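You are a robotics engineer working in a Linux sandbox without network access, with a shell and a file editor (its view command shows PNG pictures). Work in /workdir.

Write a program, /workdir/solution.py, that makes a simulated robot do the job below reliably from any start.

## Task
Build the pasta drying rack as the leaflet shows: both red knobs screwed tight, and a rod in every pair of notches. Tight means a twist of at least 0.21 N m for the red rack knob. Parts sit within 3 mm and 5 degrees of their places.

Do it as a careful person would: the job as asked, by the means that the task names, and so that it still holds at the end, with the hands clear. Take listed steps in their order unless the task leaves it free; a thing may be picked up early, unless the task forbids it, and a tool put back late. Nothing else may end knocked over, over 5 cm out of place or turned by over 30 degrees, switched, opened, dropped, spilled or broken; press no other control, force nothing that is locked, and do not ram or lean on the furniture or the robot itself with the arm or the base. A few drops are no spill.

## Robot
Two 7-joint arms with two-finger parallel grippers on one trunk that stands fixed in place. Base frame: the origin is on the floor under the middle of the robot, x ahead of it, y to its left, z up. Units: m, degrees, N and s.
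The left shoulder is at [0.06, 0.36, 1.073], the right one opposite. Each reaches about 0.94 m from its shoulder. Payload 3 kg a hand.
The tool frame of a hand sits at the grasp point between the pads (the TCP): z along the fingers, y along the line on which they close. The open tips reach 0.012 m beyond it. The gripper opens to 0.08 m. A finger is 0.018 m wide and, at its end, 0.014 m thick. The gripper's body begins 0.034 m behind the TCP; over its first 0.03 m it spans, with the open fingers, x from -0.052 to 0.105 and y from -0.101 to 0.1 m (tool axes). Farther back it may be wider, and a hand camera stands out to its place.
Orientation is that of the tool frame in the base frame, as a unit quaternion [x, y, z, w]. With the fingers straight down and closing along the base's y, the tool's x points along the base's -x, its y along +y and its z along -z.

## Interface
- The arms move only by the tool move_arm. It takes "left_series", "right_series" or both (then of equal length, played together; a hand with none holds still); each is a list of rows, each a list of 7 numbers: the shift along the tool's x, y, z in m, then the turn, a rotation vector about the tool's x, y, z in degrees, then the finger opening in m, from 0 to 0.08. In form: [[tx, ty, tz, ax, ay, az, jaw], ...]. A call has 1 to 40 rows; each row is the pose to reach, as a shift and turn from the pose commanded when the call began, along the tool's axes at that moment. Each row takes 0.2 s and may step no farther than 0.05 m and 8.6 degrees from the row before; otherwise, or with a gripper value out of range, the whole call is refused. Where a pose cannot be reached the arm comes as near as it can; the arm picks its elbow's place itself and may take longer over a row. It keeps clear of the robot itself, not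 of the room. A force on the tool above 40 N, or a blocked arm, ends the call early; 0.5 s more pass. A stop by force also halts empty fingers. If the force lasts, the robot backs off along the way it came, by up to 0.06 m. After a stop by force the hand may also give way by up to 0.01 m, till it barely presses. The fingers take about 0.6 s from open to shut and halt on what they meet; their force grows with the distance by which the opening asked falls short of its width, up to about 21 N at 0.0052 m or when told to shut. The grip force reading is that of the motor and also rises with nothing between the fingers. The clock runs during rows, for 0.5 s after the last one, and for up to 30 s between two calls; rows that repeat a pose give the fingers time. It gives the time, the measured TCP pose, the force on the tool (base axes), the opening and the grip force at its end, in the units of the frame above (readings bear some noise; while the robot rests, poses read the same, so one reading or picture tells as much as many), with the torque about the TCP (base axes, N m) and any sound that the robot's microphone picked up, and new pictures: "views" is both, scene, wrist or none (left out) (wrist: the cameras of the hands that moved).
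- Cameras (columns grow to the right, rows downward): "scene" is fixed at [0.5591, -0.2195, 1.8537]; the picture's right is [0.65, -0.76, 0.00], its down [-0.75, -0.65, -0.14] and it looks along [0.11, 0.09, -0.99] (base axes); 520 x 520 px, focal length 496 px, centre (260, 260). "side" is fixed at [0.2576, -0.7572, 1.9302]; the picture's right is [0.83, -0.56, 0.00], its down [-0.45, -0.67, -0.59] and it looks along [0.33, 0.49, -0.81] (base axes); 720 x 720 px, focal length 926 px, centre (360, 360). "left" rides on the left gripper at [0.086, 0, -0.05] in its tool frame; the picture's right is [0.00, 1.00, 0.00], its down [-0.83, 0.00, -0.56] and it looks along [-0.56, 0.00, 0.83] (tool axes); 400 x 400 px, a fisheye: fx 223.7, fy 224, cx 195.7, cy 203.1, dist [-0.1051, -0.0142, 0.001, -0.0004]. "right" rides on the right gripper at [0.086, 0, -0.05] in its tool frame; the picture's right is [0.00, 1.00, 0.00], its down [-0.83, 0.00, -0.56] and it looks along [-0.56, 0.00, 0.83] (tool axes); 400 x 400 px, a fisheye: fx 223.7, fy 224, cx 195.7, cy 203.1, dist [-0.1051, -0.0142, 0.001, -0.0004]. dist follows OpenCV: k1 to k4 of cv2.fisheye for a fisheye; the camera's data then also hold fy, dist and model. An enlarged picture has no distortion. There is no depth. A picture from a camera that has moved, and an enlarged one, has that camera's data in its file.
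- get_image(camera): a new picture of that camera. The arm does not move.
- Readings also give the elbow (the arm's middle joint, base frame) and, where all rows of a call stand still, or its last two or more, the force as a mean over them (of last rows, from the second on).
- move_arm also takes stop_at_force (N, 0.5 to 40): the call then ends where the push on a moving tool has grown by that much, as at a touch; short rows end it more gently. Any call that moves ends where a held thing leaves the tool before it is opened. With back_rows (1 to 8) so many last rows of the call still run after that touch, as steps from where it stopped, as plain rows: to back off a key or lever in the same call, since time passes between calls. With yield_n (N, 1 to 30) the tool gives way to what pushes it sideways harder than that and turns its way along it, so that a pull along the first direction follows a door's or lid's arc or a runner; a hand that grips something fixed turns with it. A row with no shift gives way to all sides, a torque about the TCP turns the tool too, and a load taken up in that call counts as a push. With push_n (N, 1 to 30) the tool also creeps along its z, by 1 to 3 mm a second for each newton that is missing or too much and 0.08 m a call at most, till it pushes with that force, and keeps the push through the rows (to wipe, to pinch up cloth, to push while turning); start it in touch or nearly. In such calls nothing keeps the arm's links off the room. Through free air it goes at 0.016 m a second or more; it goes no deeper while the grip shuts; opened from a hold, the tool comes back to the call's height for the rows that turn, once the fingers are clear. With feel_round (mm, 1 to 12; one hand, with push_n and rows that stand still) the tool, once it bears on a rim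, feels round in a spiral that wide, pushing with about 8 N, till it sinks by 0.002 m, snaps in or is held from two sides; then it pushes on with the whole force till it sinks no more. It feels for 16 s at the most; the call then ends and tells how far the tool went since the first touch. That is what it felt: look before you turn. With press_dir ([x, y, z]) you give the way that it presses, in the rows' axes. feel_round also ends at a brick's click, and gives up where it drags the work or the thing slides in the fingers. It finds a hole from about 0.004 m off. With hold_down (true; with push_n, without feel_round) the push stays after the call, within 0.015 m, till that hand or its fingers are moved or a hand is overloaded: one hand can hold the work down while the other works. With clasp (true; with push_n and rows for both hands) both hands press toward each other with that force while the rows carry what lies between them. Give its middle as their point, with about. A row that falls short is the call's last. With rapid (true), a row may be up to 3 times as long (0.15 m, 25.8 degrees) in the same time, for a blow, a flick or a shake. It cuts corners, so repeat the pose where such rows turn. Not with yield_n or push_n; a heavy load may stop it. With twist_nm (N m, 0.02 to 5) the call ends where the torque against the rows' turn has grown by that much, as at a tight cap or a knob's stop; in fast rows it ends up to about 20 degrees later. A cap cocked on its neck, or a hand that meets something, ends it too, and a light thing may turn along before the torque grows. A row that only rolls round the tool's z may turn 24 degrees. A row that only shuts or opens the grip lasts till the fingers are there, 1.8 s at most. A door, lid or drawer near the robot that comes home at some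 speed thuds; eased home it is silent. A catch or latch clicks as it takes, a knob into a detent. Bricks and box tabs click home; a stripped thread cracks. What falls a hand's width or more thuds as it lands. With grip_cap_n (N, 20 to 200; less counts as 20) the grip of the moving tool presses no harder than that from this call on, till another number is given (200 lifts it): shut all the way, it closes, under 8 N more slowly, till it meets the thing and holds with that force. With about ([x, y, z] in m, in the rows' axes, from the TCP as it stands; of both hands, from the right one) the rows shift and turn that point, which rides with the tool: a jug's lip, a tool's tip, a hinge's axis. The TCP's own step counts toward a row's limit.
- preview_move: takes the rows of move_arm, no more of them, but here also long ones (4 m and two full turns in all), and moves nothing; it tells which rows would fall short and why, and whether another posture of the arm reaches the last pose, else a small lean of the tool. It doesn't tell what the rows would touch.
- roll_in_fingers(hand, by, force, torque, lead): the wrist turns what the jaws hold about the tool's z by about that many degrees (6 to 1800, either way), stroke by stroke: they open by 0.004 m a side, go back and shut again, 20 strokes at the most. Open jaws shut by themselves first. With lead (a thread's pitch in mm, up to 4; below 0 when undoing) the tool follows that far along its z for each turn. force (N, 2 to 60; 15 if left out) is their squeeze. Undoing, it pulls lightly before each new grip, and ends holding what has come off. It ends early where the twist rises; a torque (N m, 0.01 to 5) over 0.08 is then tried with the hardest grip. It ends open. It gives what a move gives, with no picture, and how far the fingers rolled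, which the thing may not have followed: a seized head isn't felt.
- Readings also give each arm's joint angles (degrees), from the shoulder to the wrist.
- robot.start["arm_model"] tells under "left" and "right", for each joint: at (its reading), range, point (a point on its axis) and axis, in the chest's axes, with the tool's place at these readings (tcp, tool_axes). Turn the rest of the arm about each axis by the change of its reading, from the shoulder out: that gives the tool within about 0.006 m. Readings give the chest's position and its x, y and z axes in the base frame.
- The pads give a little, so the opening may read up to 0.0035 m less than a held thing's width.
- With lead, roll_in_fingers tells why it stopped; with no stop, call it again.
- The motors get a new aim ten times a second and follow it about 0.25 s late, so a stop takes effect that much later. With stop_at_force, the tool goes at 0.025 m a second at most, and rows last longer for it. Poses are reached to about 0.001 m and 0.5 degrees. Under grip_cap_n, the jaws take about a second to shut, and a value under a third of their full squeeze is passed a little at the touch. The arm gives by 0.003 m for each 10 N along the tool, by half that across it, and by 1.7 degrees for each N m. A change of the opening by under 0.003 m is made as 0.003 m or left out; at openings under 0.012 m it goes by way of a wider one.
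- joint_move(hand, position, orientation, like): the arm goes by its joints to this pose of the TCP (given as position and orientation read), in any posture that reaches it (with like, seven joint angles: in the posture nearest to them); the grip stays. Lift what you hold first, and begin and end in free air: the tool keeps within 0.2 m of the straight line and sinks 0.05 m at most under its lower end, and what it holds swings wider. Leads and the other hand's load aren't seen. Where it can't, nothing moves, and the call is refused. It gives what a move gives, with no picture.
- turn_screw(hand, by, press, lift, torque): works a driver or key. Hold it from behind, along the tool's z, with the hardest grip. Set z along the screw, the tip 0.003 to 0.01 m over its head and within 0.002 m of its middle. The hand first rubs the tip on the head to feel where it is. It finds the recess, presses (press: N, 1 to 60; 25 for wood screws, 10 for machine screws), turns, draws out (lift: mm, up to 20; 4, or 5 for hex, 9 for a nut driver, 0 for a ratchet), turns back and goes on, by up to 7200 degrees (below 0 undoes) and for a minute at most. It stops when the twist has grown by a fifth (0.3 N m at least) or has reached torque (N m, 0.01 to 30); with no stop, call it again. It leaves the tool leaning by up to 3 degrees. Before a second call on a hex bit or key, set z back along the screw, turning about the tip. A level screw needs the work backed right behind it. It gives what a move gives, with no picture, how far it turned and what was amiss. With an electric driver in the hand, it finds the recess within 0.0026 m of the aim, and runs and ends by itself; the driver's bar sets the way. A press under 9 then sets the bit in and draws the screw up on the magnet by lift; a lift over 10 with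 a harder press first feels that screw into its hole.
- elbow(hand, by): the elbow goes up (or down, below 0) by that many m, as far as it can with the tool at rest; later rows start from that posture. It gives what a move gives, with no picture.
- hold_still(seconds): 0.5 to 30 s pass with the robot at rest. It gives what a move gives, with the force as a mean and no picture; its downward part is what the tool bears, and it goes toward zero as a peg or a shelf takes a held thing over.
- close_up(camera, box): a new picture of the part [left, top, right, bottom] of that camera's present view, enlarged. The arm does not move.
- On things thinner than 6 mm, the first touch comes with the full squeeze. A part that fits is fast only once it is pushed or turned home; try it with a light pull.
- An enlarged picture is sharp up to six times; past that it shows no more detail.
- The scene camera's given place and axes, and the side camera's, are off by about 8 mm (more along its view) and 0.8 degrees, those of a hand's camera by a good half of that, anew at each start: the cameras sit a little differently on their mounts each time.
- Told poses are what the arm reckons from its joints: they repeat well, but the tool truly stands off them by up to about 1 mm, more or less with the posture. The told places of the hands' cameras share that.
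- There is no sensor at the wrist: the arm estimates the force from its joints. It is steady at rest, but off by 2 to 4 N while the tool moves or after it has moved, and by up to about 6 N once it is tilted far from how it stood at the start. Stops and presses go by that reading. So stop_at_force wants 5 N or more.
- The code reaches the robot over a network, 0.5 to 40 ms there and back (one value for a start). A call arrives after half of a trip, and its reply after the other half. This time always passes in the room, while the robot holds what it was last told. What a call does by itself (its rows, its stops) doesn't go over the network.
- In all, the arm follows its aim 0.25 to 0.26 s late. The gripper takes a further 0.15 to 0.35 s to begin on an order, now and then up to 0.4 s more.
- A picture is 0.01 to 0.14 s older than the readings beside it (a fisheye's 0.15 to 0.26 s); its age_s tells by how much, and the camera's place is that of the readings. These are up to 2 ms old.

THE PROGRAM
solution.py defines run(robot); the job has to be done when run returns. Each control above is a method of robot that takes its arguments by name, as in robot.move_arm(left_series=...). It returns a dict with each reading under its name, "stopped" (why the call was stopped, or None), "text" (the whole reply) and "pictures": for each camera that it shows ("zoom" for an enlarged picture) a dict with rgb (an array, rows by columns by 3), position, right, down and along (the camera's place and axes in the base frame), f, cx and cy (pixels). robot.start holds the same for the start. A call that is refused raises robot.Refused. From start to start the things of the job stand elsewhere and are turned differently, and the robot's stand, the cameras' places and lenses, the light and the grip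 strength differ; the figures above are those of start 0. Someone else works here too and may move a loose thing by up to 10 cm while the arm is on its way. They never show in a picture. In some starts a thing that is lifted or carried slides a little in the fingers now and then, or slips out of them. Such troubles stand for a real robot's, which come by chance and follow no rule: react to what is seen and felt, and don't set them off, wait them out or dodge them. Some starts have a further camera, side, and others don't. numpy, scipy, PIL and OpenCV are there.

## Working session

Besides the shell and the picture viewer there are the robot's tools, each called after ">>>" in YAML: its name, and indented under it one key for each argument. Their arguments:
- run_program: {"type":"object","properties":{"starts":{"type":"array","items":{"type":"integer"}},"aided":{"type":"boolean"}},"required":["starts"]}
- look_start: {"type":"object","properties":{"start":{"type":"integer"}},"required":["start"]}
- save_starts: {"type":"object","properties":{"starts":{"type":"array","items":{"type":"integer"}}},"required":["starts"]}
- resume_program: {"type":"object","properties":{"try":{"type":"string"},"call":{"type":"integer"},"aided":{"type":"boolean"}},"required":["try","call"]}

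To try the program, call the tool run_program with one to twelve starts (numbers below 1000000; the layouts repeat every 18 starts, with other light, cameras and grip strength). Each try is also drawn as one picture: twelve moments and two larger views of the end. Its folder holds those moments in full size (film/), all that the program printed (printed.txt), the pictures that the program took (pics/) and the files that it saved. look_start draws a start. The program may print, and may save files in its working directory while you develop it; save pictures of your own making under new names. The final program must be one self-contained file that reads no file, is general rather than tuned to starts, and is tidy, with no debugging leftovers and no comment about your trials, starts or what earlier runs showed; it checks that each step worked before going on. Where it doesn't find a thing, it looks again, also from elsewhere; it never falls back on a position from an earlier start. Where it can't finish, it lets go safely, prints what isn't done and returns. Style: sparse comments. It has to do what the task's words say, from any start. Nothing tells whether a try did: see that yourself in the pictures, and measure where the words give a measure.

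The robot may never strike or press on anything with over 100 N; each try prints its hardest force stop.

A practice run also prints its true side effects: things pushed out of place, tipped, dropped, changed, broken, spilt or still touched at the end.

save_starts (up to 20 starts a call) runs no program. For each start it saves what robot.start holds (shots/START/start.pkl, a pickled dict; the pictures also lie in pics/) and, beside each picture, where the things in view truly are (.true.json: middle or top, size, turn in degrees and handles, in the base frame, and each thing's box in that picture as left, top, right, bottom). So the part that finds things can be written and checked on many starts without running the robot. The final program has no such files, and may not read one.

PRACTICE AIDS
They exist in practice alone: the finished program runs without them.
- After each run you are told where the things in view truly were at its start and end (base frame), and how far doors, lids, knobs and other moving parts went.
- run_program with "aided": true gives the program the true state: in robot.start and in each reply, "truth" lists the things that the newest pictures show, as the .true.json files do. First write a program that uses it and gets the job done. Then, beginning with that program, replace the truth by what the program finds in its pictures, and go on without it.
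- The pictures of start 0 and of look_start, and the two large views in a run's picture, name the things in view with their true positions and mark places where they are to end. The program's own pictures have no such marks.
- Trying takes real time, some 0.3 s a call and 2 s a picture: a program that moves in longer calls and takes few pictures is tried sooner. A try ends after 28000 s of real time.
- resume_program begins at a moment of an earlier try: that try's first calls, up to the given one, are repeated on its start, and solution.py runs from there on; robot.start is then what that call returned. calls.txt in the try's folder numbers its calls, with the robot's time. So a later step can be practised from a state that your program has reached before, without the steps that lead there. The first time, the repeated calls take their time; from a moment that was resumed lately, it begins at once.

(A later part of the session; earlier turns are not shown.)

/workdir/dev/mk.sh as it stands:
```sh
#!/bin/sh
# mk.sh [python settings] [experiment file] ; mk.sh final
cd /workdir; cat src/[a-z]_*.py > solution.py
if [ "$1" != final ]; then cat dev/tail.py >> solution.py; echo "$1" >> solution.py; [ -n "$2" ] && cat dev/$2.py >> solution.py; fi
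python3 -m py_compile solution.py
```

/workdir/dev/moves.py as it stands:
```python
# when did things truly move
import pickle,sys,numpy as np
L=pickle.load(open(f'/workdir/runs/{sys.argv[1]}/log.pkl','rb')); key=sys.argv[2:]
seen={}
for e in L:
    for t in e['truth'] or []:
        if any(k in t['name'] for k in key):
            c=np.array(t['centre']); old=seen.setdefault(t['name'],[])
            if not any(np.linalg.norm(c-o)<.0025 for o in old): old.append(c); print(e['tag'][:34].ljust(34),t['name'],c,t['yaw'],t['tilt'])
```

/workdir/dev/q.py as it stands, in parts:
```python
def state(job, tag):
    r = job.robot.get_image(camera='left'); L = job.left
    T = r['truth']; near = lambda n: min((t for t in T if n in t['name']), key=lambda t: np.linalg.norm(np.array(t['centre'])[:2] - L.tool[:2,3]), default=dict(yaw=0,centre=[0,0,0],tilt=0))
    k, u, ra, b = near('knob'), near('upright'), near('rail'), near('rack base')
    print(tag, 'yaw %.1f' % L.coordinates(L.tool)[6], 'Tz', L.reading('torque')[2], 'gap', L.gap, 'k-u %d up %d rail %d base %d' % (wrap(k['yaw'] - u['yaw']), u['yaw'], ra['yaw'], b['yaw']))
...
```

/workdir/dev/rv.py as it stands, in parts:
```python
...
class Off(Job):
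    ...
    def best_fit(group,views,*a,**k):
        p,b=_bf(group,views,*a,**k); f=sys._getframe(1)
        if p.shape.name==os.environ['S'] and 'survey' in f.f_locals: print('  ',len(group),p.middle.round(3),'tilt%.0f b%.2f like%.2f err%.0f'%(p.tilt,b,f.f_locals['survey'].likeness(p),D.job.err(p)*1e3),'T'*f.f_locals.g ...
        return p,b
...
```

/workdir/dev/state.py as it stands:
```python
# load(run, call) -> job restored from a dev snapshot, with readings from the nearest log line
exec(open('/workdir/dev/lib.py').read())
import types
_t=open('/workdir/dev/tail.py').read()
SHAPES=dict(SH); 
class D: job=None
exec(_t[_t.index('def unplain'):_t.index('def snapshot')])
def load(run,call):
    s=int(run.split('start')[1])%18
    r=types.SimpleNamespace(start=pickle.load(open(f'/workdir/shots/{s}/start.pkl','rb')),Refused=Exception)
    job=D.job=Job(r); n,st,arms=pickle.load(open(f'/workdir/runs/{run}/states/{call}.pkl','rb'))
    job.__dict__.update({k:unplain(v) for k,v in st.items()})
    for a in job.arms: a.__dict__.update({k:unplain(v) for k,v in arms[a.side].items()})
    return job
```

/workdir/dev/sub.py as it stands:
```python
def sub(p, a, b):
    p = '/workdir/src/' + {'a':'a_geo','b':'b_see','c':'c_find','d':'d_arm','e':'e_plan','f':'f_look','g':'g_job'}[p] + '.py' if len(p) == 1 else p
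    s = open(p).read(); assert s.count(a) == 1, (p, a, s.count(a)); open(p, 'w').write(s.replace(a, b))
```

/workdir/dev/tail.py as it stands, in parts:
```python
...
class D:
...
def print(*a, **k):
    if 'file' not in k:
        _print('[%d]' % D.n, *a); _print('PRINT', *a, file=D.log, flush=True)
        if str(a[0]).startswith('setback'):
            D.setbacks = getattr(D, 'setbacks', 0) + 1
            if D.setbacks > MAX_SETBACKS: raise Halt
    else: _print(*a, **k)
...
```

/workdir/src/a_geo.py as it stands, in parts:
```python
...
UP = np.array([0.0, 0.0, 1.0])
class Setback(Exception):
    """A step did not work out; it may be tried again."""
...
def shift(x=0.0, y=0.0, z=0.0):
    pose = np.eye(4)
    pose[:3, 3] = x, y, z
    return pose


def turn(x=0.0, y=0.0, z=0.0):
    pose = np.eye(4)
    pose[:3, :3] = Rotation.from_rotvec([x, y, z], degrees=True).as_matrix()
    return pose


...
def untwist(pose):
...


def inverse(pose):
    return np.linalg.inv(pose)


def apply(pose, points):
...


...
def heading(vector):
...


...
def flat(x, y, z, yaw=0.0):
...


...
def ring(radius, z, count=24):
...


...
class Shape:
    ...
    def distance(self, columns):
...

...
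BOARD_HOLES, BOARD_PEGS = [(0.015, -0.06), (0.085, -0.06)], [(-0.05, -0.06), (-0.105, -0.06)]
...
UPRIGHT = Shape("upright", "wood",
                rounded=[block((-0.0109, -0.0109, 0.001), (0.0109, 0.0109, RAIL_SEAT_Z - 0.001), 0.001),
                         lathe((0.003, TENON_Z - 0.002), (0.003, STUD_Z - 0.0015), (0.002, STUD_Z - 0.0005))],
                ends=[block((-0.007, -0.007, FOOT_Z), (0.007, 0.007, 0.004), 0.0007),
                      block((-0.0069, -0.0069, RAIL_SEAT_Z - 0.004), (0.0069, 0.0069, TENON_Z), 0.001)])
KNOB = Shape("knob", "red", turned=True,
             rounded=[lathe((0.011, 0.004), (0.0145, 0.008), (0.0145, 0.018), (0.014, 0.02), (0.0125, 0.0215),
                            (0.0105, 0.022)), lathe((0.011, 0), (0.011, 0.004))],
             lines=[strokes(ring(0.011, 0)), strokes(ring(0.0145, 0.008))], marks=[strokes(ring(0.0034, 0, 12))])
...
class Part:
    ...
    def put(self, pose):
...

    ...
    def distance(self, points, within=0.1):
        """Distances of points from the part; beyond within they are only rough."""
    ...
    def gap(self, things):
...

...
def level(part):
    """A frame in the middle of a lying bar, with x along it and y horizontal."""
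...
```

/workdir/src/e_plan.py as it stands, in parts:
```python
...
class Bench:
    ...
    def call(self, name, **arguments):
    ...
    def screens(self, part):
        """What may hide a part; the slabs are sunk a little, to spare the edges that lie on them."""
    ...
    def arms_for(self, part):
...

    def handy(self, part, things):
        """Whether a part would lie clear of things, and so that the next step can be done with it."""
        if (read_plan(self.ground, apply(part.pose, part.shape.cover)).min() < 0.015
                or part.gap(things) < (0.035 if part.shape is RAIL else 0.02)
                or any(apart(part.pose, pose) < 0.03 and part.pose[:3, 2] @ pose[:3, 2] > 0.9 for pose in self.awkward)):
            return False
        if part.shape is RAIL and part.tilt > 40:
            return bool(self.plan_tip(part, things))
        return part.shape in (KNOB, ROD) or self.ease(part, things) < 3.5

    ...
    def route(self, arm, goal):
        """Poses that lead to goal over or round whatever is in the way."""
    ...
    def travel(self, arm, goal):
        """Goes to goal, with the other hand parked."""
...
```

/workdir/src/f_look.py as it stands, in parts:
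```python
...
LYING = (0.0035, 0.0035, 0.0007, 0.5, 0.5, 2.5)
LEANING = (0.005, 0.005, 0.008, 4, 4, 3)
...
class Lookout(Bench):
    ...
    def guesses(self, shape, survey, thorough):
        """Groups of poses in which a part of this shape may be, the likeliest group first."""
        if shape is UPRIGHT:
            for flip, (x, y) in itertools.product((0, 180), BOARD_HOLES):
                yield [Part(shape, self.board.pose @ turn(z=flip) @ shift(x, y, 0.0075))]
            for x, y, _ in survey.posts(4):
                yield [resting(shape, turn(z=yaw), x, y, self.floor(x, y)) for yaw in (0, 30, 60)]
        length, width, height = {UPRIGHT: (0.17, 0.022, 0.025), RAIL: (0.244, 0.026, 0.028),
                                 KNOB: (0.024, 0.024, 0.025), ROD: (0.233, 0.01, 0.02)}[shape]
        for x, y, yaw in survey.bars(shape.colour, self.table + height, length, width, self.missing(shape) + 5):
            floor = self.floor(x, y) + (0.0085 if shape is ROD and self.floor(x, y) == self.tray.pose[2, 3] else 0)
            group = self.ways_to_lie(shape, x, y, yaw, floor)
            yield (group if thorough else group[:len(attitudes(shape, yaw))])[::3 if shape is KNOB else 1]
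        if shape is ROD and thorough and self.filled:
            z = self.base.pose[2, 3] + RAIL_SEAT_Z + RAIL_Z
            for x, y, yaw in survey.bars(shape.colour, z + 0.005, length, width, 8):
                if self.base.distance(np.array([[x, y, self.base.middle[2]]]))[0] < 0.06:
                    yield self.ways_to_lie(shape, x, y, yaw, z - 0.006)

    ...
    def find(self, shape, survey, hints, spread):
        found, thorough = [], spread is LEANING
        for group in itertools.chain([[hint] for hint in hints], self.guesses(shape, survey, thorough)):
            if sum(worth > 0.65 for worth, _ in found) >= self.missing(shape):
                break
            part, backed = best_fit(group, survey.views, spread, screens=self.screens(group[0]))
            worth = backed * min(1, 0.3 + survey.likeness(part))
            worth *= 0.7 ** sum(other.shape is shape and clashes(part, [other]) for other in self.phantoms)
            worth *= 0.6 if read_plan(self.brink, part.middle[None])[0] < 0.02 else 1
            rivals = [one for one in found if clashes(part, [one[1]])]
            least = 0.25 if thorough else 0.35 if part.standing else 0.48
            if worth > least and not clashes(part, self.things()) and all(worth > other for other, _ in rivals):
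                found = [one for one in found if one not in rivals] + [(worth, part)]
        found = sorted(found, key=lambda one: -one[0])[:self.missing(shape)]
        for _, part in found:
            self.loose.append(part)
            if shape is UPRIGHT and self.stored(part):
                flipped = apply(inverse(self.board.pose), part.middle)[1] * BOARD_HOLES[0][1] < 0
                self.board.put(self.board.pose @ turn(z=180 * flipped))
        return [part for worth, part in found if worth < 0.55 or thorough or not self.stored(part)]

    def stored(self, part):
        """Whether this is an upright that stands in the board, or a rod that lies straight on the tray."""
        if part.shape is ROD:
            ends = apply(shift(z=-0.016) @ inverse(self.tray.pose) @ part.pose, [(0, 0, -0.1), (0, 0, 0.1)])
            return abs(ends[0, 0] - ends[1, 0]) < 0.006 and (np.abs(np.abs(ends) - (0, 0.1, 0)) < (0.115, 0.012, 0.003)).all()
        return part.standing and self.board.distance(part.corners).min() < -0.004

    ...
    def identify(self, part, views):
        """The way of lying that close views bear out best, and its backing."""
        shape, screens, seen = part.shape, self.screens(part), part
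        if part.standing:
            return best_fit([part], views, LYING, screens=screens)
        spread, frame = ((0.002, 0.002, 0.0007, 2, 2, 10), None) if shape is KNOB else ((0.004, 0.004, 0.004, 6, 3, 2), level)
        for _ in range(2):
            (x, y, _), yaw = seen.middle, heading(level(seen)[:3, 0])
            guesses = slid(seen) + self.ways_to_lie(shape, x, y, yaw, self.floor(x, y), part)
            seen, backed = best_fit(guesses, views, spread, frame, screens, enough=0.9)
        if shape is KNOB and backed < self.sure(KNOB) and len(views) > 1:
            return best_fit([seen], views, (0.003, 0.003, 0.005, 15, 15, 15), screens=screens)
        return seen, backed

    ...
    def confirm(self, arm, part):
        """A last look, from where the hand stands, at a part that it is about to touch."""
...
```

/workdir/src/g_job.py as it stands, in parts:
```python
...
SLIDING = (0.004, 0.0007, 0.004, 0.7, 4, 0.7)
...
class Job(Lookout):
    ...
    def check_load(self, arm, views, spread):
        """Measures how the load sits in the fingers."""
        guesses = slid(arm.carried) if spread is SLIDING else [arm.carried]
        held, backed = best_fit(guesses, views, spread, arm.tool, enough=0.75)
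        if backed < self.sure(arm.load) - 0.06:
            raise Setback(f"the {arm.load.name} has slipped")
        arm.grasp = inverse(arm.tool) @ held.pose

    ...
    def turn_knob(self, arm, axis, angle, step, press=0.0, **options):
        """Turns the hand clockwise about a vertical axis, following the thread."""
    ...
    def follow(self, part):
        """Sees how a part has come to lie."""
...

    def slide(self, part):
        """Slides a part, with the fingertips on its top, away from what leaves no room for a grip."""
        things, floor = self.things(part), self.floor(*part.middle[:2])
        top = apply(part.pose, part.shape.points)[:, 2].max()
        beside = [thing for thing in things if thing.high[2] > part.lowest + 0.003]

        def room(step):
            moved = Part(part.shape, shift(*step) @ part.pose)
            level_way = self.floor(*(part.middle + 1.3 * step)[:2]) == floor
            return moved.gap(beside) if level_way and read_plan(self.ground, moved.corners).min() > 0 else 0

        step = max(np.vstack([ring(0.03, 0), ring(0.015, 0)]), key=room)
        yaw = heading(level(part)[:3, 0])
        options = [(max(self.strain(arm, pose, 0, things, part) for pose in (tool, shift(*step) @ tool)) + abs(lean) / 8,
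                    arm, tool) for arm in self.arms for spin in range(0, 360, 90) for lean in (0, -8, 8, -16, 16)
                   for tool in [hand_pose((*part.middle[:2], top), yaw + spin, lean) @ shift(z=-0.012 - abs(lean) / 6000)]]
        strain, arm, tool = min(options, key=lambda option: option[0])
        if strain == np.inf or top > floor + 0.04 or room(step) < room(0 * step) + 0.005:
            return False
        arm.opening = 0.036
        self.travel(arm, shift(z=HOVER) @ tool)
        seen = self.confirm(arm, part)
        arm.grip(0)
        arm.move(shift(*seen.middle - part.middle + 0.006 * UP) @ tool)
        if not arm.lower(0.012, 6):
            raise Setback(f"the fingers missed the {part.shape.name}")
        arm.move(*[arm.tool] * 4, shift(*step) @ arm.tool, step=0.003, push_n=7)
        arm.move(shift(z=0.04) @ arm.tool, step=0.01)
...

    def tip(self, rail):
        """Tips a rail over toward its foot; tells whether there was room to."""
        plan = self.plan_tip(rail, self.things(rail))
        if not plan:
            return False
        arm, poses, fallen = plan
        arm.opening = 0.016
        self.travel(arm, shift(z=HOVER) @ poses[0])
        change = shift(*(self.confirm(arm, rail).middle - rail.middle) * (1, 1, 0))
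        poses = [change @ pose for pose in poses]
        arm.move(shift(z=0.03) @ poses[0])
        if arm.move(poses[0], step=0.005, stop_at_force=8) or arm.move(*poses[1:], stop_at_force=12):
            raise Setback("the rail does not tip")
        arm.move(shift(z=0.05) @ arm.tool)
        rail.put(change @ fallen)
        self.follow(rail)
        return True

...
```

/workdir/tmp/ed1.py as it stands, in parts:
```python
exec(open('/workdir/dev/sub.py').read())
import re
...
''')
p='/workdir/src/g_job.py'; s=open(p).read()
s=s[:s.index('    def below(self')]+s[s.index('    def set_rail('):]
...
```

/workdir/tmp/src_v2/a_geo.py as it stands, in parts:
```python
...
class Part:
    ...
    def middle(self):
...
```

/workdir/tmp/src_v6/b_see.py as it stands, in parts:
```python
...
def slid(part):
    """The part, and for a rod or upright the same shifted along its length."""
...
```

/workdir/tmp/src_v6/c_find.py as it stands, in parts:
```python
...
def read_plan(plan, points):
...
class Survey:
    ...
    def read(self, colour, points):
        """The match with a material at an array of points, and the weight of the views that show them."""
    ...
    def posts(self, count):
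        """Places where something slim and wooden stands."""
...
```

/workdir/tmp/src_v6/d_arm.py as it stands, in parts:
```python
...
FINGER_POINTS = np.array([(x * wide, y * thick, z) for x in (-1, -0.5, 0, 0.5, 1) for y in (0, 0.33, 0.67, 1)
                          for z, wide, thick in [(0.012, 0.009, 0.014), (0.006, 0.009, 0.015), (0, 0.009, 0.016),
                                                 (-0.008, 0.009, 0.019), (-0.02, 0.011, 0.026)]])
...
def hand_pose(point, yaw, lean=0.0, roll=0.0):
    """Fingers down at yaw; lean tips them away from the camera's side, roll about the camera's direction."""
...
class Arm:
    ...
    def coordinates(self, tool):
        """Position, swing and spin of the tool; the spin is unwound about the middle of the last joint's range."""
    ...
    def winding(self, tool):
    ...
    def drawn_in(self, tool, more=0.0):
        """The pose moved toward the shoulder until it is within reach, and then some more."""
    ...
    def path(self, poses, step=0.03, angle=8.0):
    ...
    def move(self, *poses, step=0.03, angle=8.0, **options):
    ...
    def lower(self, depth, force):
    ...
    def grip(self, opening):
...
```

```bash
cd /workdir; cat dev/rv.py; grep -n "^== review" runs/039_start2/log.txt; python dev/moves.py 039_start2 upright | tail -12 | cut -c1-200; cat src/c_find.py | sed -n 1,140p
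```

```text
exec(open('/workdir/dev/lib.py').read())
import re
SHAPES=dict(SH)
t=open('/workdir/dev/tail.py').read(); 
class D: job=None
exec(t[t.index('def unplain'):t.index('def snapshot')])
KEY={'upright':UPRIGHT,'notched rail':RAIL,'knob':KNOB,'drying rod':ROD}
def truths(views):
    T=[]
    for v in views:
        for t in v.entry['truth'] or []:
            for k,s in KEY.items():
                if k in t['name'] and not any(s is o and np.linalg.norm(np.subtract(c,t['centre']))<.004 for o,c,_ in T): T.append((s,np.array(t['centre']),t))
    return T
class Off(Job):
    def sweep(self): return [(None,v) for v in self.V[:7]]
    def rack_view(self,arm):
        v=self.V[7]; self.base,b=fit(self.base,[v],(0.003,0.003,0,0,0,1.5),screens=self.rack); return v
    def view_of(self,*a,**k): return self.V[8]
    def inspect_rack(self):
        if 'rack_view' not in self.V[7].tag: return self.V[6],[]
        r=super().inspect_rack(); self.notes.append('filled%s strays%d'%([PLACES.index(p) for p in self.filled],len(r[1]))); return r
    def err(self,part):
        return min([np.linalg.norm(c-part.middle) for s,c,_ in self.T if s is part.shape],default=1)
    def examine(self,part):
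        e=self.err(part); self.notes.append('%s%s%.0f'%(part.shape.name[:3],'~' if e<.02 else '!',e*1e3)+('@%.2f,%.2f'%tuple(part.middle[:2]) if e>.02 else ''))
        if e>.02: self.forget(part)
if os.environ.get('S'):
    _bf=best_fit
    def best_fit(group,views,*a,**k):
        p,b=_bf(group,views,*a,**k); f=sys._getframe(1)
        if p.shape.name==os.environ['S'] and 'survey' in f.f_locals: print('  ',len(group),p.middle.round(3),'tilt%.0f b%.2f like%.2f err%.0f'%(p.tilt,b,f.f_locals['survey'].likeness(p),D.job.err(p)*1e3),'T'*f.f_locals.get('thorough',0))
        return p,b
for run in sys.argv[1:]:
    d='/workdir/runs/'+run; V=views_of(d+'/log.pkl'); L=open(d+'/log.txt').read()
    if run<'038':
        b=truth_of(int(run.split('start')[1]))['pasta rack base'][0]
        for side in 'left','right':
            W=[v for v in V if v.entry['side']==side]; cal=[v for v in W if 'calibrate' in v.tag][:3]
            m=solve_mount(Part(BASE,flat(*b['centre'][:2],.7705,b['yaw'])),cal,[v for v in V[:7] if v in W],cal[0].mount,0)[0]
            for v in W: v.camera=v.tool@m
    calls=[int(c) for c in re.findall(r'== review call (\d+)',L)]; first=None
    for n,c in enumerate(calls):
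        if os.environ.get('R') and n!=int(os.environ['R']): continue
        i=next((i for i,v in enumerate(V) if 'sweep' in v.tag and int(v.tag.split()[0].split('/')[1])>c),None)
        if i is None or len(V)<i+9: continue
        job=D.job=Off.__new__(Off); job.left=job.right=None
        st=pickle.load(open(d+'/states/%d.pkl'%c,'rb'))[1]; job.__dict__.update({k:unplain(v) for k,v in st.items()})
        job.V,job.notes,job.T=V[i:i+9],[],truths(V[i:i+9])
        job.phantoms=[]
        if n==0:
            job.table=.7405; job.calibrated=True; job.base=job.find_slab(Survey(job.V[:7],.7405),BASE)
        else:
            job.board,job.tray=first if first and not os.environ.get('FRESH') else (None,None)
            job.loose=[p for p in job.loose if job.err(p)<.02]
        t0=time.time()
        try: job.review()
        except Setback as e: job.notes.append(str(e))
        first=first or (job.board,job.tray)
        bad=['%s%.0f'%(p.shape.name[:3],job.err(p)*1e3) for p in job.loose if job.err(p)>.004]
        print(run,c,'%.0fs'%(time.time()-t0),'board',job.board.middle[:2].round(3),'%.0f'%heading(job.board.pose[:3,0]),'tray',job.tray.middle[:2].round(3),'%.0f'%heading(job.tray.pose[:3,0]),' '.join(job.notes),'| missing',{s.name:job.missing(s) for s in KEY.values() if job.missing(s)},'off',bad,flush=True)
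4:== review call 2 real 1 []
411:== review call 213 real 464 []
570:== review call 265 real 547 []
919:== review call 353 real 709 []
0/6 sweep<review                   pasta rack upright [0.719 0.265 0.843] -91.0 0
32/178 view_of<measure_base<push_b pasta rack upright [0.784 0.26  0.843] -91.0 0
32/178 view_of<measure_base<push_b pasta rack upright [0.698 0.251 0.843] -91.0 12
34/194 view_of<measure_base<push_b pasta rack upright [0.698 0.256 0.843] -91.0 11
37/219 sweep<review                pasta rack upright [0.785 0.275 0.843] -92.0 10
37/219 sweep<review                pasta rack upright [0.699 0.271 0.843] -93.0 11
51/262 view_of<examine<review      pasta rack upright [0.741 0.28  0.843] -101.0 10
51/262 view_of<examine<review      pasta rack upright [0.656 0.297 0.843] -102.0 15
52/269 sweep<review                pasta rack upright [0.732 0.35  0.843] -101.0 10
52/269 sweep<review                pasta rack upright [0.648 0.366 0.843] -103.0 13
64/308 view_of<examine<review      pasta rack upright [0.652 0.366 0.843] -101.0 12
68/320 view_of<examine<review      pasta rack upright [0.642 0.336 0.843] -101.0 13
# ---------------------------------------------------------------- finding things

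CELL = 0.002
GRID = np.stack(np.meshgrid(np.arange(0.48, 1.06, CELL), np.arange(-0.86, 0.86, CELL), indexing="ij"), axis=-1)


def band(values, low, high, soft):
    return np.clip((values - low) / soft + 0.5, 0, 1) * np.clip((high - values) / soft + 0.5, 0, 1)


def sample(image, spots):
    spots = np.float32(spots).clip(-9, 9999)
    return cv2.remap(image, spots[..., 0], spots[..., 1], cv2.INTER_LINEAR)


def read_plan(plan, points):
    return sample(plan, (points[None, :, 1::-1] - GRID[0, 0, ::-1]) / CELL)[0]


def uncovered(view, screens):
    """Weights for a picture's pixels: none behind screens, most where it looks straight down."""
    rows, columns = np.indices(view.rgb.shape[:2])
    rays = unit(np.dstack([columns - view.centre[0], rows - view.centre[1], np.full(rows.shape, view.f)]))
    weights = np.float32((-rays @ view.camera[2, :3]).clip(0) ** 8)
    for screen in [*view.screens, *screens]:
        for solid in screen.shape.solids:
            hull = cv2.convexHull(np.int32(view.project(apply(screen.pose, solid.points)).clip(-9999, 9999).round()))
            cv2.fillConvexPoly(weights, hull, 0)
            cv2.polylines(weights, [hull], True, 0, 3)
    return weights


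def colour_maps(view, table):
    """How well each pixel matches each material, judged against the colour of the table."""
    red, green, blue = np.moveaxis(np.log(cv2.GaussianBlur(np.float32(view.rgb), (0, 0), 0.7) + 6), 2, 0)
    tones = np.dstack([red - green, green - blue, green])
    spots = view.project(np.dstack([GRID[::3, ::3], np.full(GRID[::3, ::3].shape[:2], table)]))
    usual = sample(tones, spots)[sample(uncovered(view, ()), spots) > 0.05]
    usual = likely = usual[usual[:, 2] > np.percentile(usual[:, 2], 35)]
    likely = likely[likely[:, 1] - likely[:, 0] > np.percentile(likely[:, 1] - likely[:, 0], 60)]
    tone = np.median(likely, axis=0)
    for _ in range(5):
        tone = np.average(usual, axis=0, weights=np.exp(-(((usual - tone) / (0.04, 0.08, 0.4)) ** 2).sum(axis=1)) + 1e-9)
    redness, yellowness, brightness = np.moveaxis(np.float32(tones - tone), 2, 0)
    return {"yellowness": yellowness,
            "table": band(redness, -0.07, 0.11, 0.04) * band(yellowness, -0.13, 0.5, 0.06),
            "stained": band(redness, 0.07, 9, 0.06),
            "wood": band(redness, 0.06, 0.5, 0.06) * band(yellowness, -0.05, 9, 0.1) * band(brightness, -0.45, 9, 0.4),
            "shaded wood": band(redness, 0.06, 0.6, 0.06) * band(brightness, -1.1, 9, 0.5),
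            "dark": band(redness, 0.06, 0.3, 0.06) * band(brightness, -9, -0.4, 0.3),
            "brown": band(redness, 0.27, 0.7, 0.14) * band(brightness, -9, -0.4, 0.3),
            "red": band(redness, 0.55, 9, 0.3) * band(yellowness, -9, 0.12, 0.15)}


class Survey:
    """The table from above, put together from wide pictures."""

    def __init__(self, views, table):
        self.views, self.table = views, table
        self.maps = [colour_maps(view, table) for view in views]
        self.weights = [uncovered(view, ()) for view in views]

    def without(self, parts):
        """The same survey, blind where these parts show."""
        survey = copy.copy(self)
        survey.weights = [uncovered(view, parts) for view in self.views]
        return survey

    def read(self, colour, points):
        """The match with a material at an array of points, and the weight of the views that show them."""
        total = weight = 0
        for view, maps, weights in zip(self.views, self.maps, self.weights):
            spots = view.project(points)
            here = sample(weights, spots)
            total, weight = total + here * sample(maps[colour], spots), weight + here
        return total / (weight + 1e-4), weight

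    def plan(self, colour, z):
        match, weight = self.read(colour, np.dstack([GRID, np.full(GRID.shape[:2], z)]))
        return np.float32(np.where(weight > 1e-3, match, 0.3))

    def likeness(self, part):
        """How much of the part shows in its own colour."""
        points = apply(part.pose, part.shape.middle + (part.shape.cover - part.shape.middle) * 0.6)
        match, weight = self.read("shaded wood" if part.standing else part.shape.colour, points[None])
        return match[weight > 1e-3].mean() if (weight > 1e-3).any() else 0.0

    def bars(self, colour, z, length, width, count):
        """Places (x, y, yaw) where a rectangle of this material stands out most."""
        plan, rim = self.plan(colour, z), np.clip(width / 2, 0.008, 0.014)
        reach = int(np.hypot(length / 2 + rim, width / 2 + rim) / CELL) + 1
        offsets = np.stack(np.mgrid[-reach:reach + 1, -reach:reach + 1], axis=-1) * CELL
        yaws = np.arange(0, 180, 2.5) if length > 0.1 else [0.0]
        best, which = np.full(plan.shape, -1.0), np.zeros(plan.shape)
        for yaw in yaws:
            beyond = (np.abs(offsets @ turn(z=yaw)[:2, :2]) - (length / 2, width / 2)).max(axis=2)
            inside = band(beyond, -0.02, 0, CELL) + 0.3 * band(beyond, -9, -0.02, CELL)
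            outside = band(beyond, 0.002, 0.002 + rim, CELL)
            score = cv2.filter2D(plan, -1, np.float32(inside / inside.sum() - 0.7 * outside / outside.sum()))
            which, best = np.where(score > best, yaw, which), np.maximum(score, best)
        return self.peaks(best, which, length, width, count)

    def posts(self, count):
        """Places where something slim and wooden stands."""
        grid = GRID[::2, ::2]
        total = weight = 0
        for (view, maps, weights), rise in itertools.product(zip(self.views, self.maps, self.weights), (0.05, 0.1, 0.15)):
            points = np.dstack([grid, np.full(grid.shape[:2], self.table + 0.02 + rise)])
            aside = 0.022 * unit(np.cross(points - view.eye, UP))
            middle, left, right = (sample(maps["shaded wood"], view.project(points + k * aside)) for k in (0, -1, 1))
            here = np.float32(sample(weights, view.project(points)) > 0.01)
            total, weight = total + here * (middle - 0.3 * (left + right)), weight + here
        score = cv2.resize(np.float32(total / (weight + 1.5)), GRID.shape[1::-1])
        return self.peaks(cv2.GaussianBlur(score, (0, 0), 2), np.zeros(score.shape), 0.03, 0.03, count)

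    @staticmethod
    def peaks(score, yaws, length, width, count):
        found = []
        while len(found) < count and score.max() > 0.12:
            cell = np.unravel_index(score.argmax(), score.shape)
            found.append((*GRID[cell], yaws[cell]))
            away = np.abs((GRID - GRID[cell]) @ turn(z=yaws[cell])[:2, :2])
            score = np.where((away < (0.6 * length + 0.006, 0.6 * width + 0.006)).all(axis=2), -1, score)
        return found

    def brink(self, slabs):
        """For each cell, how far it lies within the table's edges: long lines beyond which its colour ends for good."""
        tone, weight = self.read("yellowness", np.dstack([GRID, np.full(GRID.shape[:2], self.table)]))
        tone = np.pad(np.float32(np.where(weight > 3e-3, tone, np.nan))[1:-1, 1:-1], 1, constant_values=np.nan)
        corners = np.vstack([slab.corners for slab in slabs])[:, :2]
        middle, inside = corners.mean(axis=0), np.ones(tone.shape)
        for side, span, nearest in (180, 0.5, -0.05), (90, 0.18, 0.0), (-90, 0.18, 0.0):
            lines = []
            for yaw in side + np.arange(-10, 10, 0.25):
                outward, along = turn(z=yaw)[:2, :2].T
                offsets = ((corners - middle) @ outward).max() + np.arange(nearest, 0.6, CELL)
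                spots = middle + offsets[:, None, None] * outward + np.linspace(-span, span, 100)[:, None] * along
                tones = sample(tone, ((spots - GRID[0, 0]) / CELL).clip(0, np.array(tone.shape) - 1)[..., ::-1])
                within, beyond, farther = tones[:-24], tones[4:-20], tones[24:]
                clarity = (np.nan_to_num(within - beyond).clip(-0.3, 0.3)
```

```bash
cd /workdir; python - <<'E'
exec(open('/workdir/dev/sub.py').read())
sub('f','''            for x, y, _ in survey.posts(4):''','''            for x, y in BOARD_HOLES:
                yield [Part(shape, self.board.pose @ shift(x, y) @ turn(*lean) @ shift(z=0.0075)) for lean in ring(11, 0, 8)]
            for x, y, _ in survey.posts(4):''')
sub('f','''            part, backed = best_fit(group, survey.views, spread, screens=self.screens(group[0]))''','''            leaning = 5 < group[0].tilt < 45
            part, backed = best_fit(group, survey.views, LEANING if leaning else spread, screens=self.screens(group[0]))''')
sub('f','''        return part.standing and self.board.distance(part.corners).min() < -0.004''','''        return part.shape is UPRIGHT and part.tilt < 4 and self.board.distance(part.corners).min() < -0.004''')
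sub('f','''            return best_fit([part], views, LYING, screens=screens)''','''            return best_fit([part], views, (0.0035, 0.0035, 0.001, 1.5, 1.5, 2.5), screens=screens)''')
sub('g','''        guesses = slid(arm.carried) if spread is SLIDING else [arm.carried]
        held, backed = best_fit(guesses, views, spread, arm.tool, enough=0.75)''','''        swings = (0, 2.5, -2.5, 5, -5) if arm.load is UPRIGHT else (0,)
        guesses = [Part(arm.load, arm.tool @ turn(y=swing) @ arm.grasp) for swing in swings]
        held, backed = best_fit(slid(arm.carried) if spread is SLIDING else guesses, views, spread, arm.tool, enough=0.79)''')
E
S=upright timeout 500 python dev/rv.py 039_start2 2>&1 | cut -c1-220
```

```text
   1 [0.719 0.265 0.844] tilt0 b0.84 like1.00 err1 
   1 [0.789 0.264 0.844] tilt0 b0.82 like1.00 err1 
039_start2 2 9s board [0.705 0.325] -1 tray [ 0.764 -0.326] 178 rai~1 rai~0 kno~1 kno~1 | missing {} off []
   1 [0.785 0.267 0.845] tilt0 b0.49 like1.00 err8 
   1 [0.705 0.263 0.844] tilt0 b0.33 like0.97 err10 
   1 [0.785 0.266 0.844] tilt0 b0.51 like1.00 err9 
   1 [0.683 0.38  0.844] tilt0 b0.45 like0.75 err110 
   1 [0.623 0.385 0.844] tilt0 b0.26 like0.65 err137 
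   8 [0.699 0.271 0.844] tilt11 b0.91 like1.00 err1 
   8 [0.785 0.275 0.844] tilt10 b0.82 like1.00 err1 
039_start2 213 8s board [0.701 0.322] -2 tray [ 0.764 -0.326] 178 filled[] strays0 upr~1 upr~1 rai~0 rai~1 kno~1 kno~1 | missing {} off []
   1 [0.657 0.351 0.845] tilt0 b0.51 like0.91 err18 
   1 [0.73  0.337 0.845] tilt0 b0.41 like0.92 err13 
   1 [0.653 0.468 0.845] tilt0 b0.46 like0.72 err102 
   1 [0.588 0.487 0.844] tilt0 b0.34 like0.45 err135 
   8 [0.648 0.366 0.845] tilt13 b0.80 like1.00 err2 
   8 [0.732 0.35  0.845] tilt11 b0.86 like0.93 err2 
039_start2 265 10s board [0.657 0.41 ] -11 tray [ 0.764 -0.326] 178 filled[] strays0 upr~2 upr~2 rai~1 rai~1 kno~1 kno~2 | missing {} off []
   1 [0.657 0.347 0.845] tilt0 b0.45 like0.94 err18 
   1 [0.733 0.336 0.845] tilt0 b0.37 like0.82 err14 
   1 [0.65  0.463 0.845] tilt0 b0.54 like0.66 err127 
   1 [0.583 0.488 0.845] tilt0 b0.22 like0.43 err163 
   8 [0.643 0.337 0.845] tilt13 b0.83 like1.00 err2 
   8 [0.732 0.35  0.845] tilt10 b0.87 like0.99 err2 
039_start2 353 8s board [0.657 0.41 ] -11 tray [ 0.764 -0.326] 178 filled[] strays0 upr~2 upr~2 rai~1 rai~1 kno~1 kno~1 | missing {} off []
```

```bash
cd /workdir; python - <<'E'
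exec(open('/workdir/dev/sub.py').read())
p='/workdir/src/g_job.py'; s=open(p).read()
a=s.index('    def slide(self'); b=s.index('    def tip(self')
s=s[:a]+'''    def slide(self, part):
        """Slides a part with the fingertips on its top; tells whether there was a useful way to."""
        plan = self.plan_slide(part)
        if not plan:
            return False
        arm, tool, step = plan
        arm.opening = 0.036
        self.travel(arm, arm.drawn_in(shift(z=0.04) @ tool @ shift(z=-0.03)))
        seen = self.confirm(arm, part)
        arm.grip(0)
        arm.move(shift(*seen.middle - part.middle + 0.006 * UP) @ tool)
        if not arm.lower(0.012, 6):
            raise Setback(f"the fingers missed the {part.shape.name}")
        arm.move(*[arm.tool] * 4, shift(*step) @ arm.tool, step=0.003, push_n=7, press_dir=(-tool[2, :3]).tolist())
        arm.move(shift(z=0.04) @ arm.tool, step=0.01)
        part.put(shift(*step) @ seen.pose)
        self.follow(part)
        return True

'''+s[b:]
open(p,'w').write(s)
sub('e','''    def handy(self, part, things):''','''    def plan_slide(self, part):
        """The arm, its pose on a part's top and the step that gives the part more room or brings it nearer; or None."""
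        things, floor = self.things(part), self.floor(*part.middle[:2])
        beside = [thing for thing in things if thing.high[2] > part.lowest + 0.003]
        shoulder, top = self.arms_for(part)[0].shoulder, apply(part.pose, part.shape.points)[:, 2].max()

        def merit(step):
            way = [Part(part.shape, shift(*share * step) @ part.pose) for share in (0, 0.33, 0.67, 1)]
            gaps, far = [one.gap(beside) for one in way], np.linalg.norm((way[-1].middle - shoulder)[:2]) - 0.74
            if (self.floor(*(part.middle + 1.3 * step)[:2]) != floor or min(gaps) < min(0.003, gaps[0] - 0.001)
                    or read_plan(self.brink, way[-1].corners).min() < 0):
                return -1
            return min(gaps[-1], 0.035) - max(far, 0) - 0.05 * np.linalg.norm(step)

        step = max(np.vstack([ring(length, 0) for length in (0.015, 0.03, 0.06)]), key=merit)
        if top > floor + 0.04 or merit(step) < merit(0 * step) + 0.004:
            return None
        frame, options = flat(*part.middle[:2], top, heading(level(part)[:3, 0])), []
        spots = (0,) if part.shape is KNOB else (0, -0.06, 0.06)
        for arm, along, spin, lean in itertools.product(self.arms, spots, range(0, 360, 30), (0, -8, 8, -16, -28, -40)):
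            tool = frame @ hand_pose((along, 0, 0), spin, lean) @ shift(0.009 * np.sign(lean), 0, -0.012)
            strain = max(self.strain(arm, pose, 0, things, part) for pose in (tool, shift(*step) @ tool))
            options.append((strain + abs(lean) / 8 + 50 * abs(along) + 0.5 * bool(spin % 90), arm, tool))
        effort, arm, tool = min(options, key=lambda option: option[0])
        return (arm, tool, step) if effort < np.inf else None

    def handy(self, part, things):''')
E
cat > tmp/f1.py <<'E'
exec(open('/workdir/dev/state.py').read())
for lean in (-30,30):
    t=hand_pose((0,0,0),0,lean)@shift(0.009*np.sign(lean),0,-0.012); print(lean,apply(t,FINGER_POINTS)[:,2].min())
job=load('039_start1',330); p=[p for p in job.loose if p.shape is UPRIGHT][0]
t=time.time(); arm,tool,step=job.plan_slide(p); print(time.time()-t,arm.side,arm.coordinates(tool),step)
E
python tmp/f1.py
```

```text
-30 -0.008999999999999998
30 -0.008999999999999998
0.3181421756744385 left [   0.8807    0.2076    0.7723    1.915   -15.885     0.     -173.1259] [-0.06  0.    0.  ]
```

```bash
cd /workdir; python - <<'E'
exec(open('/workdir/dev/sub.py').read())
sub('e','shift(0.009 * np.sign(lean), 0, -0.012)','shift(-0.009 * np.sign(lean), 0, -0.012)')
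E
cat > dev/stress.py <<'E'
# emulates drops by opening the fingers early in a carry; the knobs get only one stroke
_rng=np.random.default_rng(int(time.time()*1e3)%2**31+os.getpid()); _drops=[]
_take,_travel=Job.take,Job.travel
def dev_take(self,arm,part,hold):
    _take(self,arm,part,hold); n=part.shape.name
    D.drop=_rng.random()<P_DROP[n] and _drops.count(n)<MAX_DROP[n]
def dev_travel(self,arm,goal):
    if arm.load and getattr(D,'drop',0):
        D.drop=0; _drops.append(arm.load.name)
        rows=arm.path([arm.tool,*self.route(arm,goal)],.04); k=int(_rng.integers(1,13)); rows=(rows+rows[-1:]*15)[:k+3]
        back=inverse(arm.tool); w=arm.gap+.008
        self.call('move_arm',**{arm.side+'_series':[[*map(float,untwist(back@r)),0.0 if i<k-1 else float(w)] for i,r in enumerate(rows)]})
        arm.grip(0); raise Setback('STRESS drop %s row %d at %s'%(arm.load.name,k,arm.tool[:3,3].round(2)))
    _travel(self,arm,goal)
def dev_screw(self,arm,place,axis,idle):
    self.turn_knob(arm,axis,min(275,arm.winding(arm.tool)+125),7,0.001,twist_nm=0.25)
    arm.grip(.038); arm.move(shift(z=.05)@arm.tool,step=.012); self.tight.add(place)
Job.take,Job.travel,Job.screw=dev_take,dev_travel,dev_screw
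E
sh dev/mk.sh "MAX_SETBACKS=13; P_DROP=dict(upright=.6,rail=.6,knob=.3,rod=.35); MAX_DROP=dict(upright=2,rail=2,knob=2,rod=3)" stress
```

```text
(no output)
```

>>> run_program:
  starts: [24,31,32,35]
  aided: true

```text
start 24: the program ran to its end; ended at 2502 s after 1390 calls; force stops 0; side effects: none; picture: runs/042_start24/film.png
truly, at the start (base frame, m): pasta rack base middle [0.734, 0.121, 0.755], turned -137.0 degrees; pasta rack upright middle [0.854, 0.374, 0.843], turned -90.0 degrees; notched rail middle [0.768, 0.503, 0.765], turned -90.0 degrees; pasta rack upright middle [0.784, 0.373, 0.843], turned -90.0 degrees; notched rail middle [0.705, 0.453, 0.765], turned 93.0 degrees; drying rod middle [0.666, -0.241, 0.76], turned 179.0 degrees; drying rod middle [0.695, -0.241, 0.76], turned -1.0 degrees; drying rod middle [0.726, -0.242, 0.76], turned 179.0 degrees; drying rod middle [0.756, -0.242, 0.76], turned 179.0 degrees; drying rod middle [0.786, -0.243, 0.76], turned 179.0 degrees; drying rod middle [0.816, -0.243, 0.76], turned 179.0 degrees; drying rod middle [0.845, -0.244, 0.76], turned -1.0 degrees; drying rod middle [0.876, -0.244, 0.76], turned 179.0 degrees; red rack knob middle [0.677, 0.292, 0.751], turned -148.0 degrees; red rack knob middle [0.664, 0.373, 0.767], turned -90.0 degrees; pasta rack parts board middle [0.769, 0.433, 0.752], turned -90.0 degrees
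truly, at the end (base frame, m): pasta rack base middle [0.707, 0.09, 0.755], turned -129.0 degrees; pasta rack upright middle [0.87, 0.259, 0.757], turned -94.0 degrees; notched rail middle [0.767, 0.506, 0.765], turned -89.0 degrees; pasta rack upright middle [0.65, 0.02, 0.85], turned -39.0 degrees; notched rail middle [0.704, 0.455, 0.765], turned 93.0 degrees; drying rod middle [0.666, -0.241, 0.76], turned 179.0 degrees; drying rod middle [0.695, -0.241, 0.76], turned -1.0 degrees; drying rod middle [0.726, -0.242, 0.76], turned 179.0 degrees; drying rod middle [0.756, -0.242, 0.76], turned 179.0 degrees; drying rod middle [0.786, -0.243, 0.76], turned 179.0 degrees; drying rod middle [0.816, -0.243, 0.76], turned 179.0 degrees; drying rod middle [0.845, -0.244, 0.76], turned -1.0 degrees; drying rod middle [0.876, -0.244, 0.76], turned 179.0 degrees; red rack knob middle [0.697, 0.647, 0.751], turned -56.0 degrees; red rack knob middle [0.665, 0.374, 0.767], turned -88.0 degrees; pasta rack parts board middle [0.768, 0.438, 0.752], turned -88.0 degrees
[140] setback: STRESS drop knob row 7 at [0.65 0.67 0.79]
[217] setback: STRESS drop knob row 3 at [0.64 0.68 0.79]
[303] setback: STRESS drop upright row 2 at [0.73 0.23 0.98]
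[415] setback: STRESS drop upright row 2 at [0.82 0.32 0.98]
[601] setback: a upright was not found
[681] setback: the fingers missed the upright
[780] setback: the fingers missed the upright
[864] setback: the fingers missed the upright
[965] setback: the fingers missed the upright
[1037] setback: the fingers missed the upright
[1132] setback: the upright is not where it was
[1210] setback: the fingers missed the upright
[1294] setback: the fingers missed the upright
[1390] setback: the fingers missed the upright
halted
calls 1390 views 390 real 2353

start 31: the program ran to its end; ended at 1873 s after 990 calls; force stops 0; side effects: none; picture: runs/042_start31/film.png
truly, at the start (base frame, m): pasta rack base middle [0.785, 0.088, 0.755], turned -30.0 degrees; pasta rack upright middle [0.855, 0.37, 0.843], turned -90.0 degrees; notched rail middle [0.797, 0.514, 0.765], turned 76.0 degrees; pasta rack upright middle [0.785, 0.37, 0.843], turned -90.0 degrees; notched rail middle [0.77, 0.442, 0.765], turned -90.0 degrees; drying rod middle [0.662, -0.248, 0.76], turned -179.0 degrees; drying rod middle [0.691, -0.247, 0.76], turned 1.0 degrees; drying rod middle [0.722, -0.246, 0.76], turned -179.0 degrees; drying rod middle [0.752, -0.246, 0.76], turned -179.0 degrees; drying rod middle [0.782, -0.245, 0.76], turned -179.0 degrees; drying rod middle [0.812, -0.244, 0.76], turned -179.0 degrees; drying rod middle [0.841, -0.244, 0.76], turned 1.0 degrees; drying rod middle [0.872, -0.243, 0.76], turned -179.0 degrees; red rack knob middle [0.821, 0.288, 0.751], turned 164.0 degrees; red rack knob middle [0.622, 0.323, 0.751], turned -113.0 degrees; rod board middle [0.767, -0.245, 0.752], turned -89.0 degrees
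truly, at the end (base frame, m): pasta rack base middle [0.699, 0.069, 0.755], turned 22.0 degrees; pasta rack upright middle [0.728, 0.095, 0.781], turned -80.0 degrees; notched rail middle [0.797, 0.514, 0.765], turned 76.0 degrees; pasta rack upright middle [0.615, 0.036, 0.85], turned -156.0 degrees; notched rail middle [0.77, 0.442, 0.765], turned -90.0 degrees; drying rod middle [0.662, -0.248, 0.76], turned -179.0 degrees; drying rod middle [0.691, -0.247, 0.76], turned 1.0 degrees; drying rod middle [0.722, -0.246, 0.76], turned -179.0 degrees; drying rod middle [0.752, -0.246, 0.76], turned -179.0 degrees; drying rod middle [0.782, -0.245, 0.76], turned -179.0 degrees; drying rod middle [0.812, -0.244, 0.76], turned -179.0 degrees; drying rod middle [0.841, -0.244, 0.76], turned 1.0 degrees; drying rod middle [0.872, -0.243, 0.76], turned -179.0 degrees; red rack knob middle [0.651, 0.671, 0.751], turned 9.0 degrees; red rack knob middle [0.622, 0.323, 0.751], turned -113.0 degrees; orange tea towel middle [0.718, -0.527, 0.761], its own corners [[0.66, -0.425, 0.741], [0.747, -0.456, 0.741], [0.809, -0.473, 0.741], [0.709, -0.637, 0.741]], 25% lying open
[76] setback: STRESS drop knob row 3 at [0.82 0.29 1.  ]
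[179] setback: STRESS drop upright row 10 at [0.71 0.13 0.96]
[258] setback: no view of the upright
[340] setback: STRESS drop upright row 12 at [0.71 0.13 0.96]
[482] setback: a upright was not found
[551] setback: a upright was not found
[616] setback: no view of the upright
[688] setback: a upright was not found
[752] setback: no view of the upright
[811] setback: no view of the upright
[870] setback: no view of the upright
[930] setback: no view of the upright
[961] setback: no view of the upright
[990] setback: no view of the upright
halted
calls 990 views 276 real 1896

start 32: the program ran to its end; ended at 2194 s after 1299 calls; force stops 0; side effects: none; picture: runs/042_start32/film.png
truly, at the start (base frame, m): pasta rack base middle [0.783, -0.031, 0.755], turned 157.0 degrees; pasta rack upright middle [0.82, 0.222, 0.843], turned -89.0 degrees; notched rail middle [0.753, 0.37, 0.765], turned -99.0 degrees; pasta rack upright middle [0.75, 0.22, 0.843], turned -89.0 degrees; notched rail middle [0.734, 0.292, 0.765], turned -89.0 degrees; drying rod middle [0.664, -0.369, 0.76], turned -179.0 degrees; drying rod middle [0.693, -0.369, 0.76], turned 1.0 degrees; drying rod middle [0.724, -0.368, 0.76], turned -179.0 degrees; drying rod middle [0.754, -0.368, 0.76], turned -179.0 degrees; drying rod middle [0.784, -0.368, 0.76], turned -179.0 degrees; drying rod middle [0.814, -0.367, 0.76], turned -179.0 degrees; drying rod middle [0.843, -0.367, 0.76], turned 1.0 degrees; drying rod middle [0.874, -0.367, 0.76], turned -179.0 degrees; red rack knob middle [0.685, 0.219, 0.767], turned -89.0 degrees; red rack knob middle [0.63, 0.217, 0.767], turned -89.0 degrees; pasta rack parts board middle [0.734, 0.28, 0.752], turned -89.0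 degrees
truly, at the end (base frame, m): pasta rack base middle [0.766, 0.072, 0.755], turned -79.0 degrees; pasta rack upright middle [0.75, 0.161, 0.851], turned 11.0 degrees; notched rail middle [0.787, -0.015, 0.93], turned 100.0 degrees; pasta rack upright middle [0.785, -0.015, 0.851], turned -80.0 degrees; notched rail middle [0.752, 0.161, 0.93], turned -79.0 degrees; drying rod middle [0.866, -0.165, 0.747], turned -54.0 degrees; drying rod middle [0.85, 0.088, 0.928], turned -169.0 degrees; drying rod middle [0.825, 0.083, 0.93], turned 11.0 degrees; drying rod middle [0.8, 0.078, 0.932], turned 11.0 degrees; drying rod middle [0.741, 0.07, 0.937], turned -169.0 degrees; drying rod middle [0.876, 0.095, 0.926], turned 11.0 degrees; drying rod middle [0.678, -0.172, 0.748], turned 131.0 degrees; drying rod middle [0.875, -0.367, 0.76], turned -179.0 degrees; red rack knob middle [0.788, -0.015, 0.955], turned -137.0 degrees; red rack knob middle [0.753, 0.161, 0.955], turned -168.0 degrees; orange tea towel middle [0.718, -0.677, 0.761], its own corners [[0.66, -0.575, 0.741], [0.747, -0.606, 0.741], [0.809, -0.623, 0.741], [0.709, -0.787, 0.741]], 25% lying open
[121] setback: STRESS drop upright row 8 at [0.76 0.05 0.96]
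[213] setback: stopped in row 4 (left hand): the held thing left the tool; the commanded pose is now the measured one
[285] setback: stopped in row 9 (left hand): the held thing left the tool; the commanded pose is now the measured one
[371] setback: STRESS drop rail row 5 at [0.7  0.56 0.81]
[436] setback: STRESS drop upright row 12 at [0.7  0.26 0.95]
[536] setback: STRESS drop rail row 3 at [0.52 0.43 0.81]
[725] setback: the rail is not where it was
[773] setback: STRESS drop rod row 10 at [ 0.67 -0.19  0.83]
[873] setback: STRESS drop rod row 6 at [ 0.81 -0.16  1.01]
[937] setback: stopped in row 4 (right hand): the held thing left the tool; the commanded pose is now the measured one
[1019] setback: STRESS drop rod row 2 at [ 0.72 -0.4   0.98]
[1121] setback: the rail is not where it was
[1216] setback: the rail is not where it was
[1299] setback: a knob was not found
halted
calls 1299 views 314 real 2218

start 35: the program ran to its end; ended at 1583 s after 897 calls; force stops 0; side effects: dryer rail on the floor; picture: runs/042_start35/film.png
truly, at the start (base frame, m): pasta rack base middle [0.734, 0.119, 0.755], turned -8.0 degrees; pasta rack upright middle [0.82, 0.314, 0.843], turned -93.0 degrees; notched rail middle [0.811, 0.436, 0.765], turned 87.0 degrees; pasta rack upright middle [0.75, 0.317, 0.843], turned -93.0 degrees; notched rail middle [0.664, 0.375, 0.765], turned 90.0 degrees; drying rod middle [0.664, -0.279, 0.76], turned -179.0 degrees; drying rod middle [0.693, -0.279, 0.76], turned 1.0 degrees; drying rod middle [0.724, -0.278, 0.76], turned -179.0 degrees; drying rod middle [0.754, -0.277, 0.76], turned -179.0 degrees; drying rod middle [0.784, -0.277, 0.76], turned -179.0 degrees; drying rod middle [0.814, -0.276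, 0.76], turned -179.0 degrees; drying rod middle [0.843, -0.275, 0.76], turned 1.0 degrees; drying rod middle [0.874, -0.275, 0.76], turned -179.0 degrees; red rack knob middle [0.697, 0.297, 0.767], turned -26.0 degrees; red rack knob middle [0.633, 0.298, 0.767], turned 62.0 degrees; rod board middle [0.768, -0.277, 0.752], turned -89.0 degrees
truly, at the end (base frame, m): pasta rack base middle [0.671, 0.029, 0.755], turned -81.0 degrees; pasta rack upright middle [0.658, 0.118, 0.85], turned -81.0 degrees; notched rail middle [0.685, -0.06, 0.929], turned 98.0 degrees; pasta rack upright middle [0.685, -0.06, 0.85], turned -81.0 degrees; notched rail middle [0.541, 0.21, 0.009], turned 168.0 degrees; drying rod middle [0.664, -0.279, 0.76], turned -179.0 degrees; drying rod middle [0.693, -0.279, 0.76], turned 1.0 degrees; drying rod middle [0.724, -0.278, 0.76], turned -179.0 degrees; drying rod middle [0.754, -0.277, 0.76], turned -179.0 degrees; drying rod middle [0.784, -0.277, 0.76], turned -179.0 degrees; drying rod middle [0.814, -0.276, 0.76], turned -179.0 degrees; drying rod middle [0.843, -0.275, 0.76], turned 1.0 degrees; drying rod middle [0.874, -0.275, 0.76], turned -179.0 degrees; red rack knob middle [0.701, 0.315, 0.767], turned -6.0 degrees; red rack knob middle [0.633, 0.298, 0.767], turned 62.0 degrees; orange tea towel middle [0.718, -0.577, 0.761], its own corners [[0.66, -0.475, 0.741], [0.747, -0.506, 0.741], [0.809, -0.523, 0.741], [0.709, -0.687, 0.741]], 25% lying open
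[81] setback: STRESS drop upright row 10 at [0.67 0.18 0.98]
[135] setback: the upright is not where it was
[205] setback: STRESS drop upright row 10 at [0.69 0.18 0.98]
[336] setback: the upright is not where it was
[461] setback: STRESS drop rail row 3 at [0.47 0.34 0.83]
[552] setback: a rail was not found
[608] setback: a rail was not found
[644] setback: a rail was not found
[688] setback: a rail was not found
[724] setback: a rail was not found
[768] setback: a rail was not found
[811] setback: a rail was not found
[854] setback: a rail was not found
[897] setback: a rail was not found
halted
calls 897 views 241 real 1536
```

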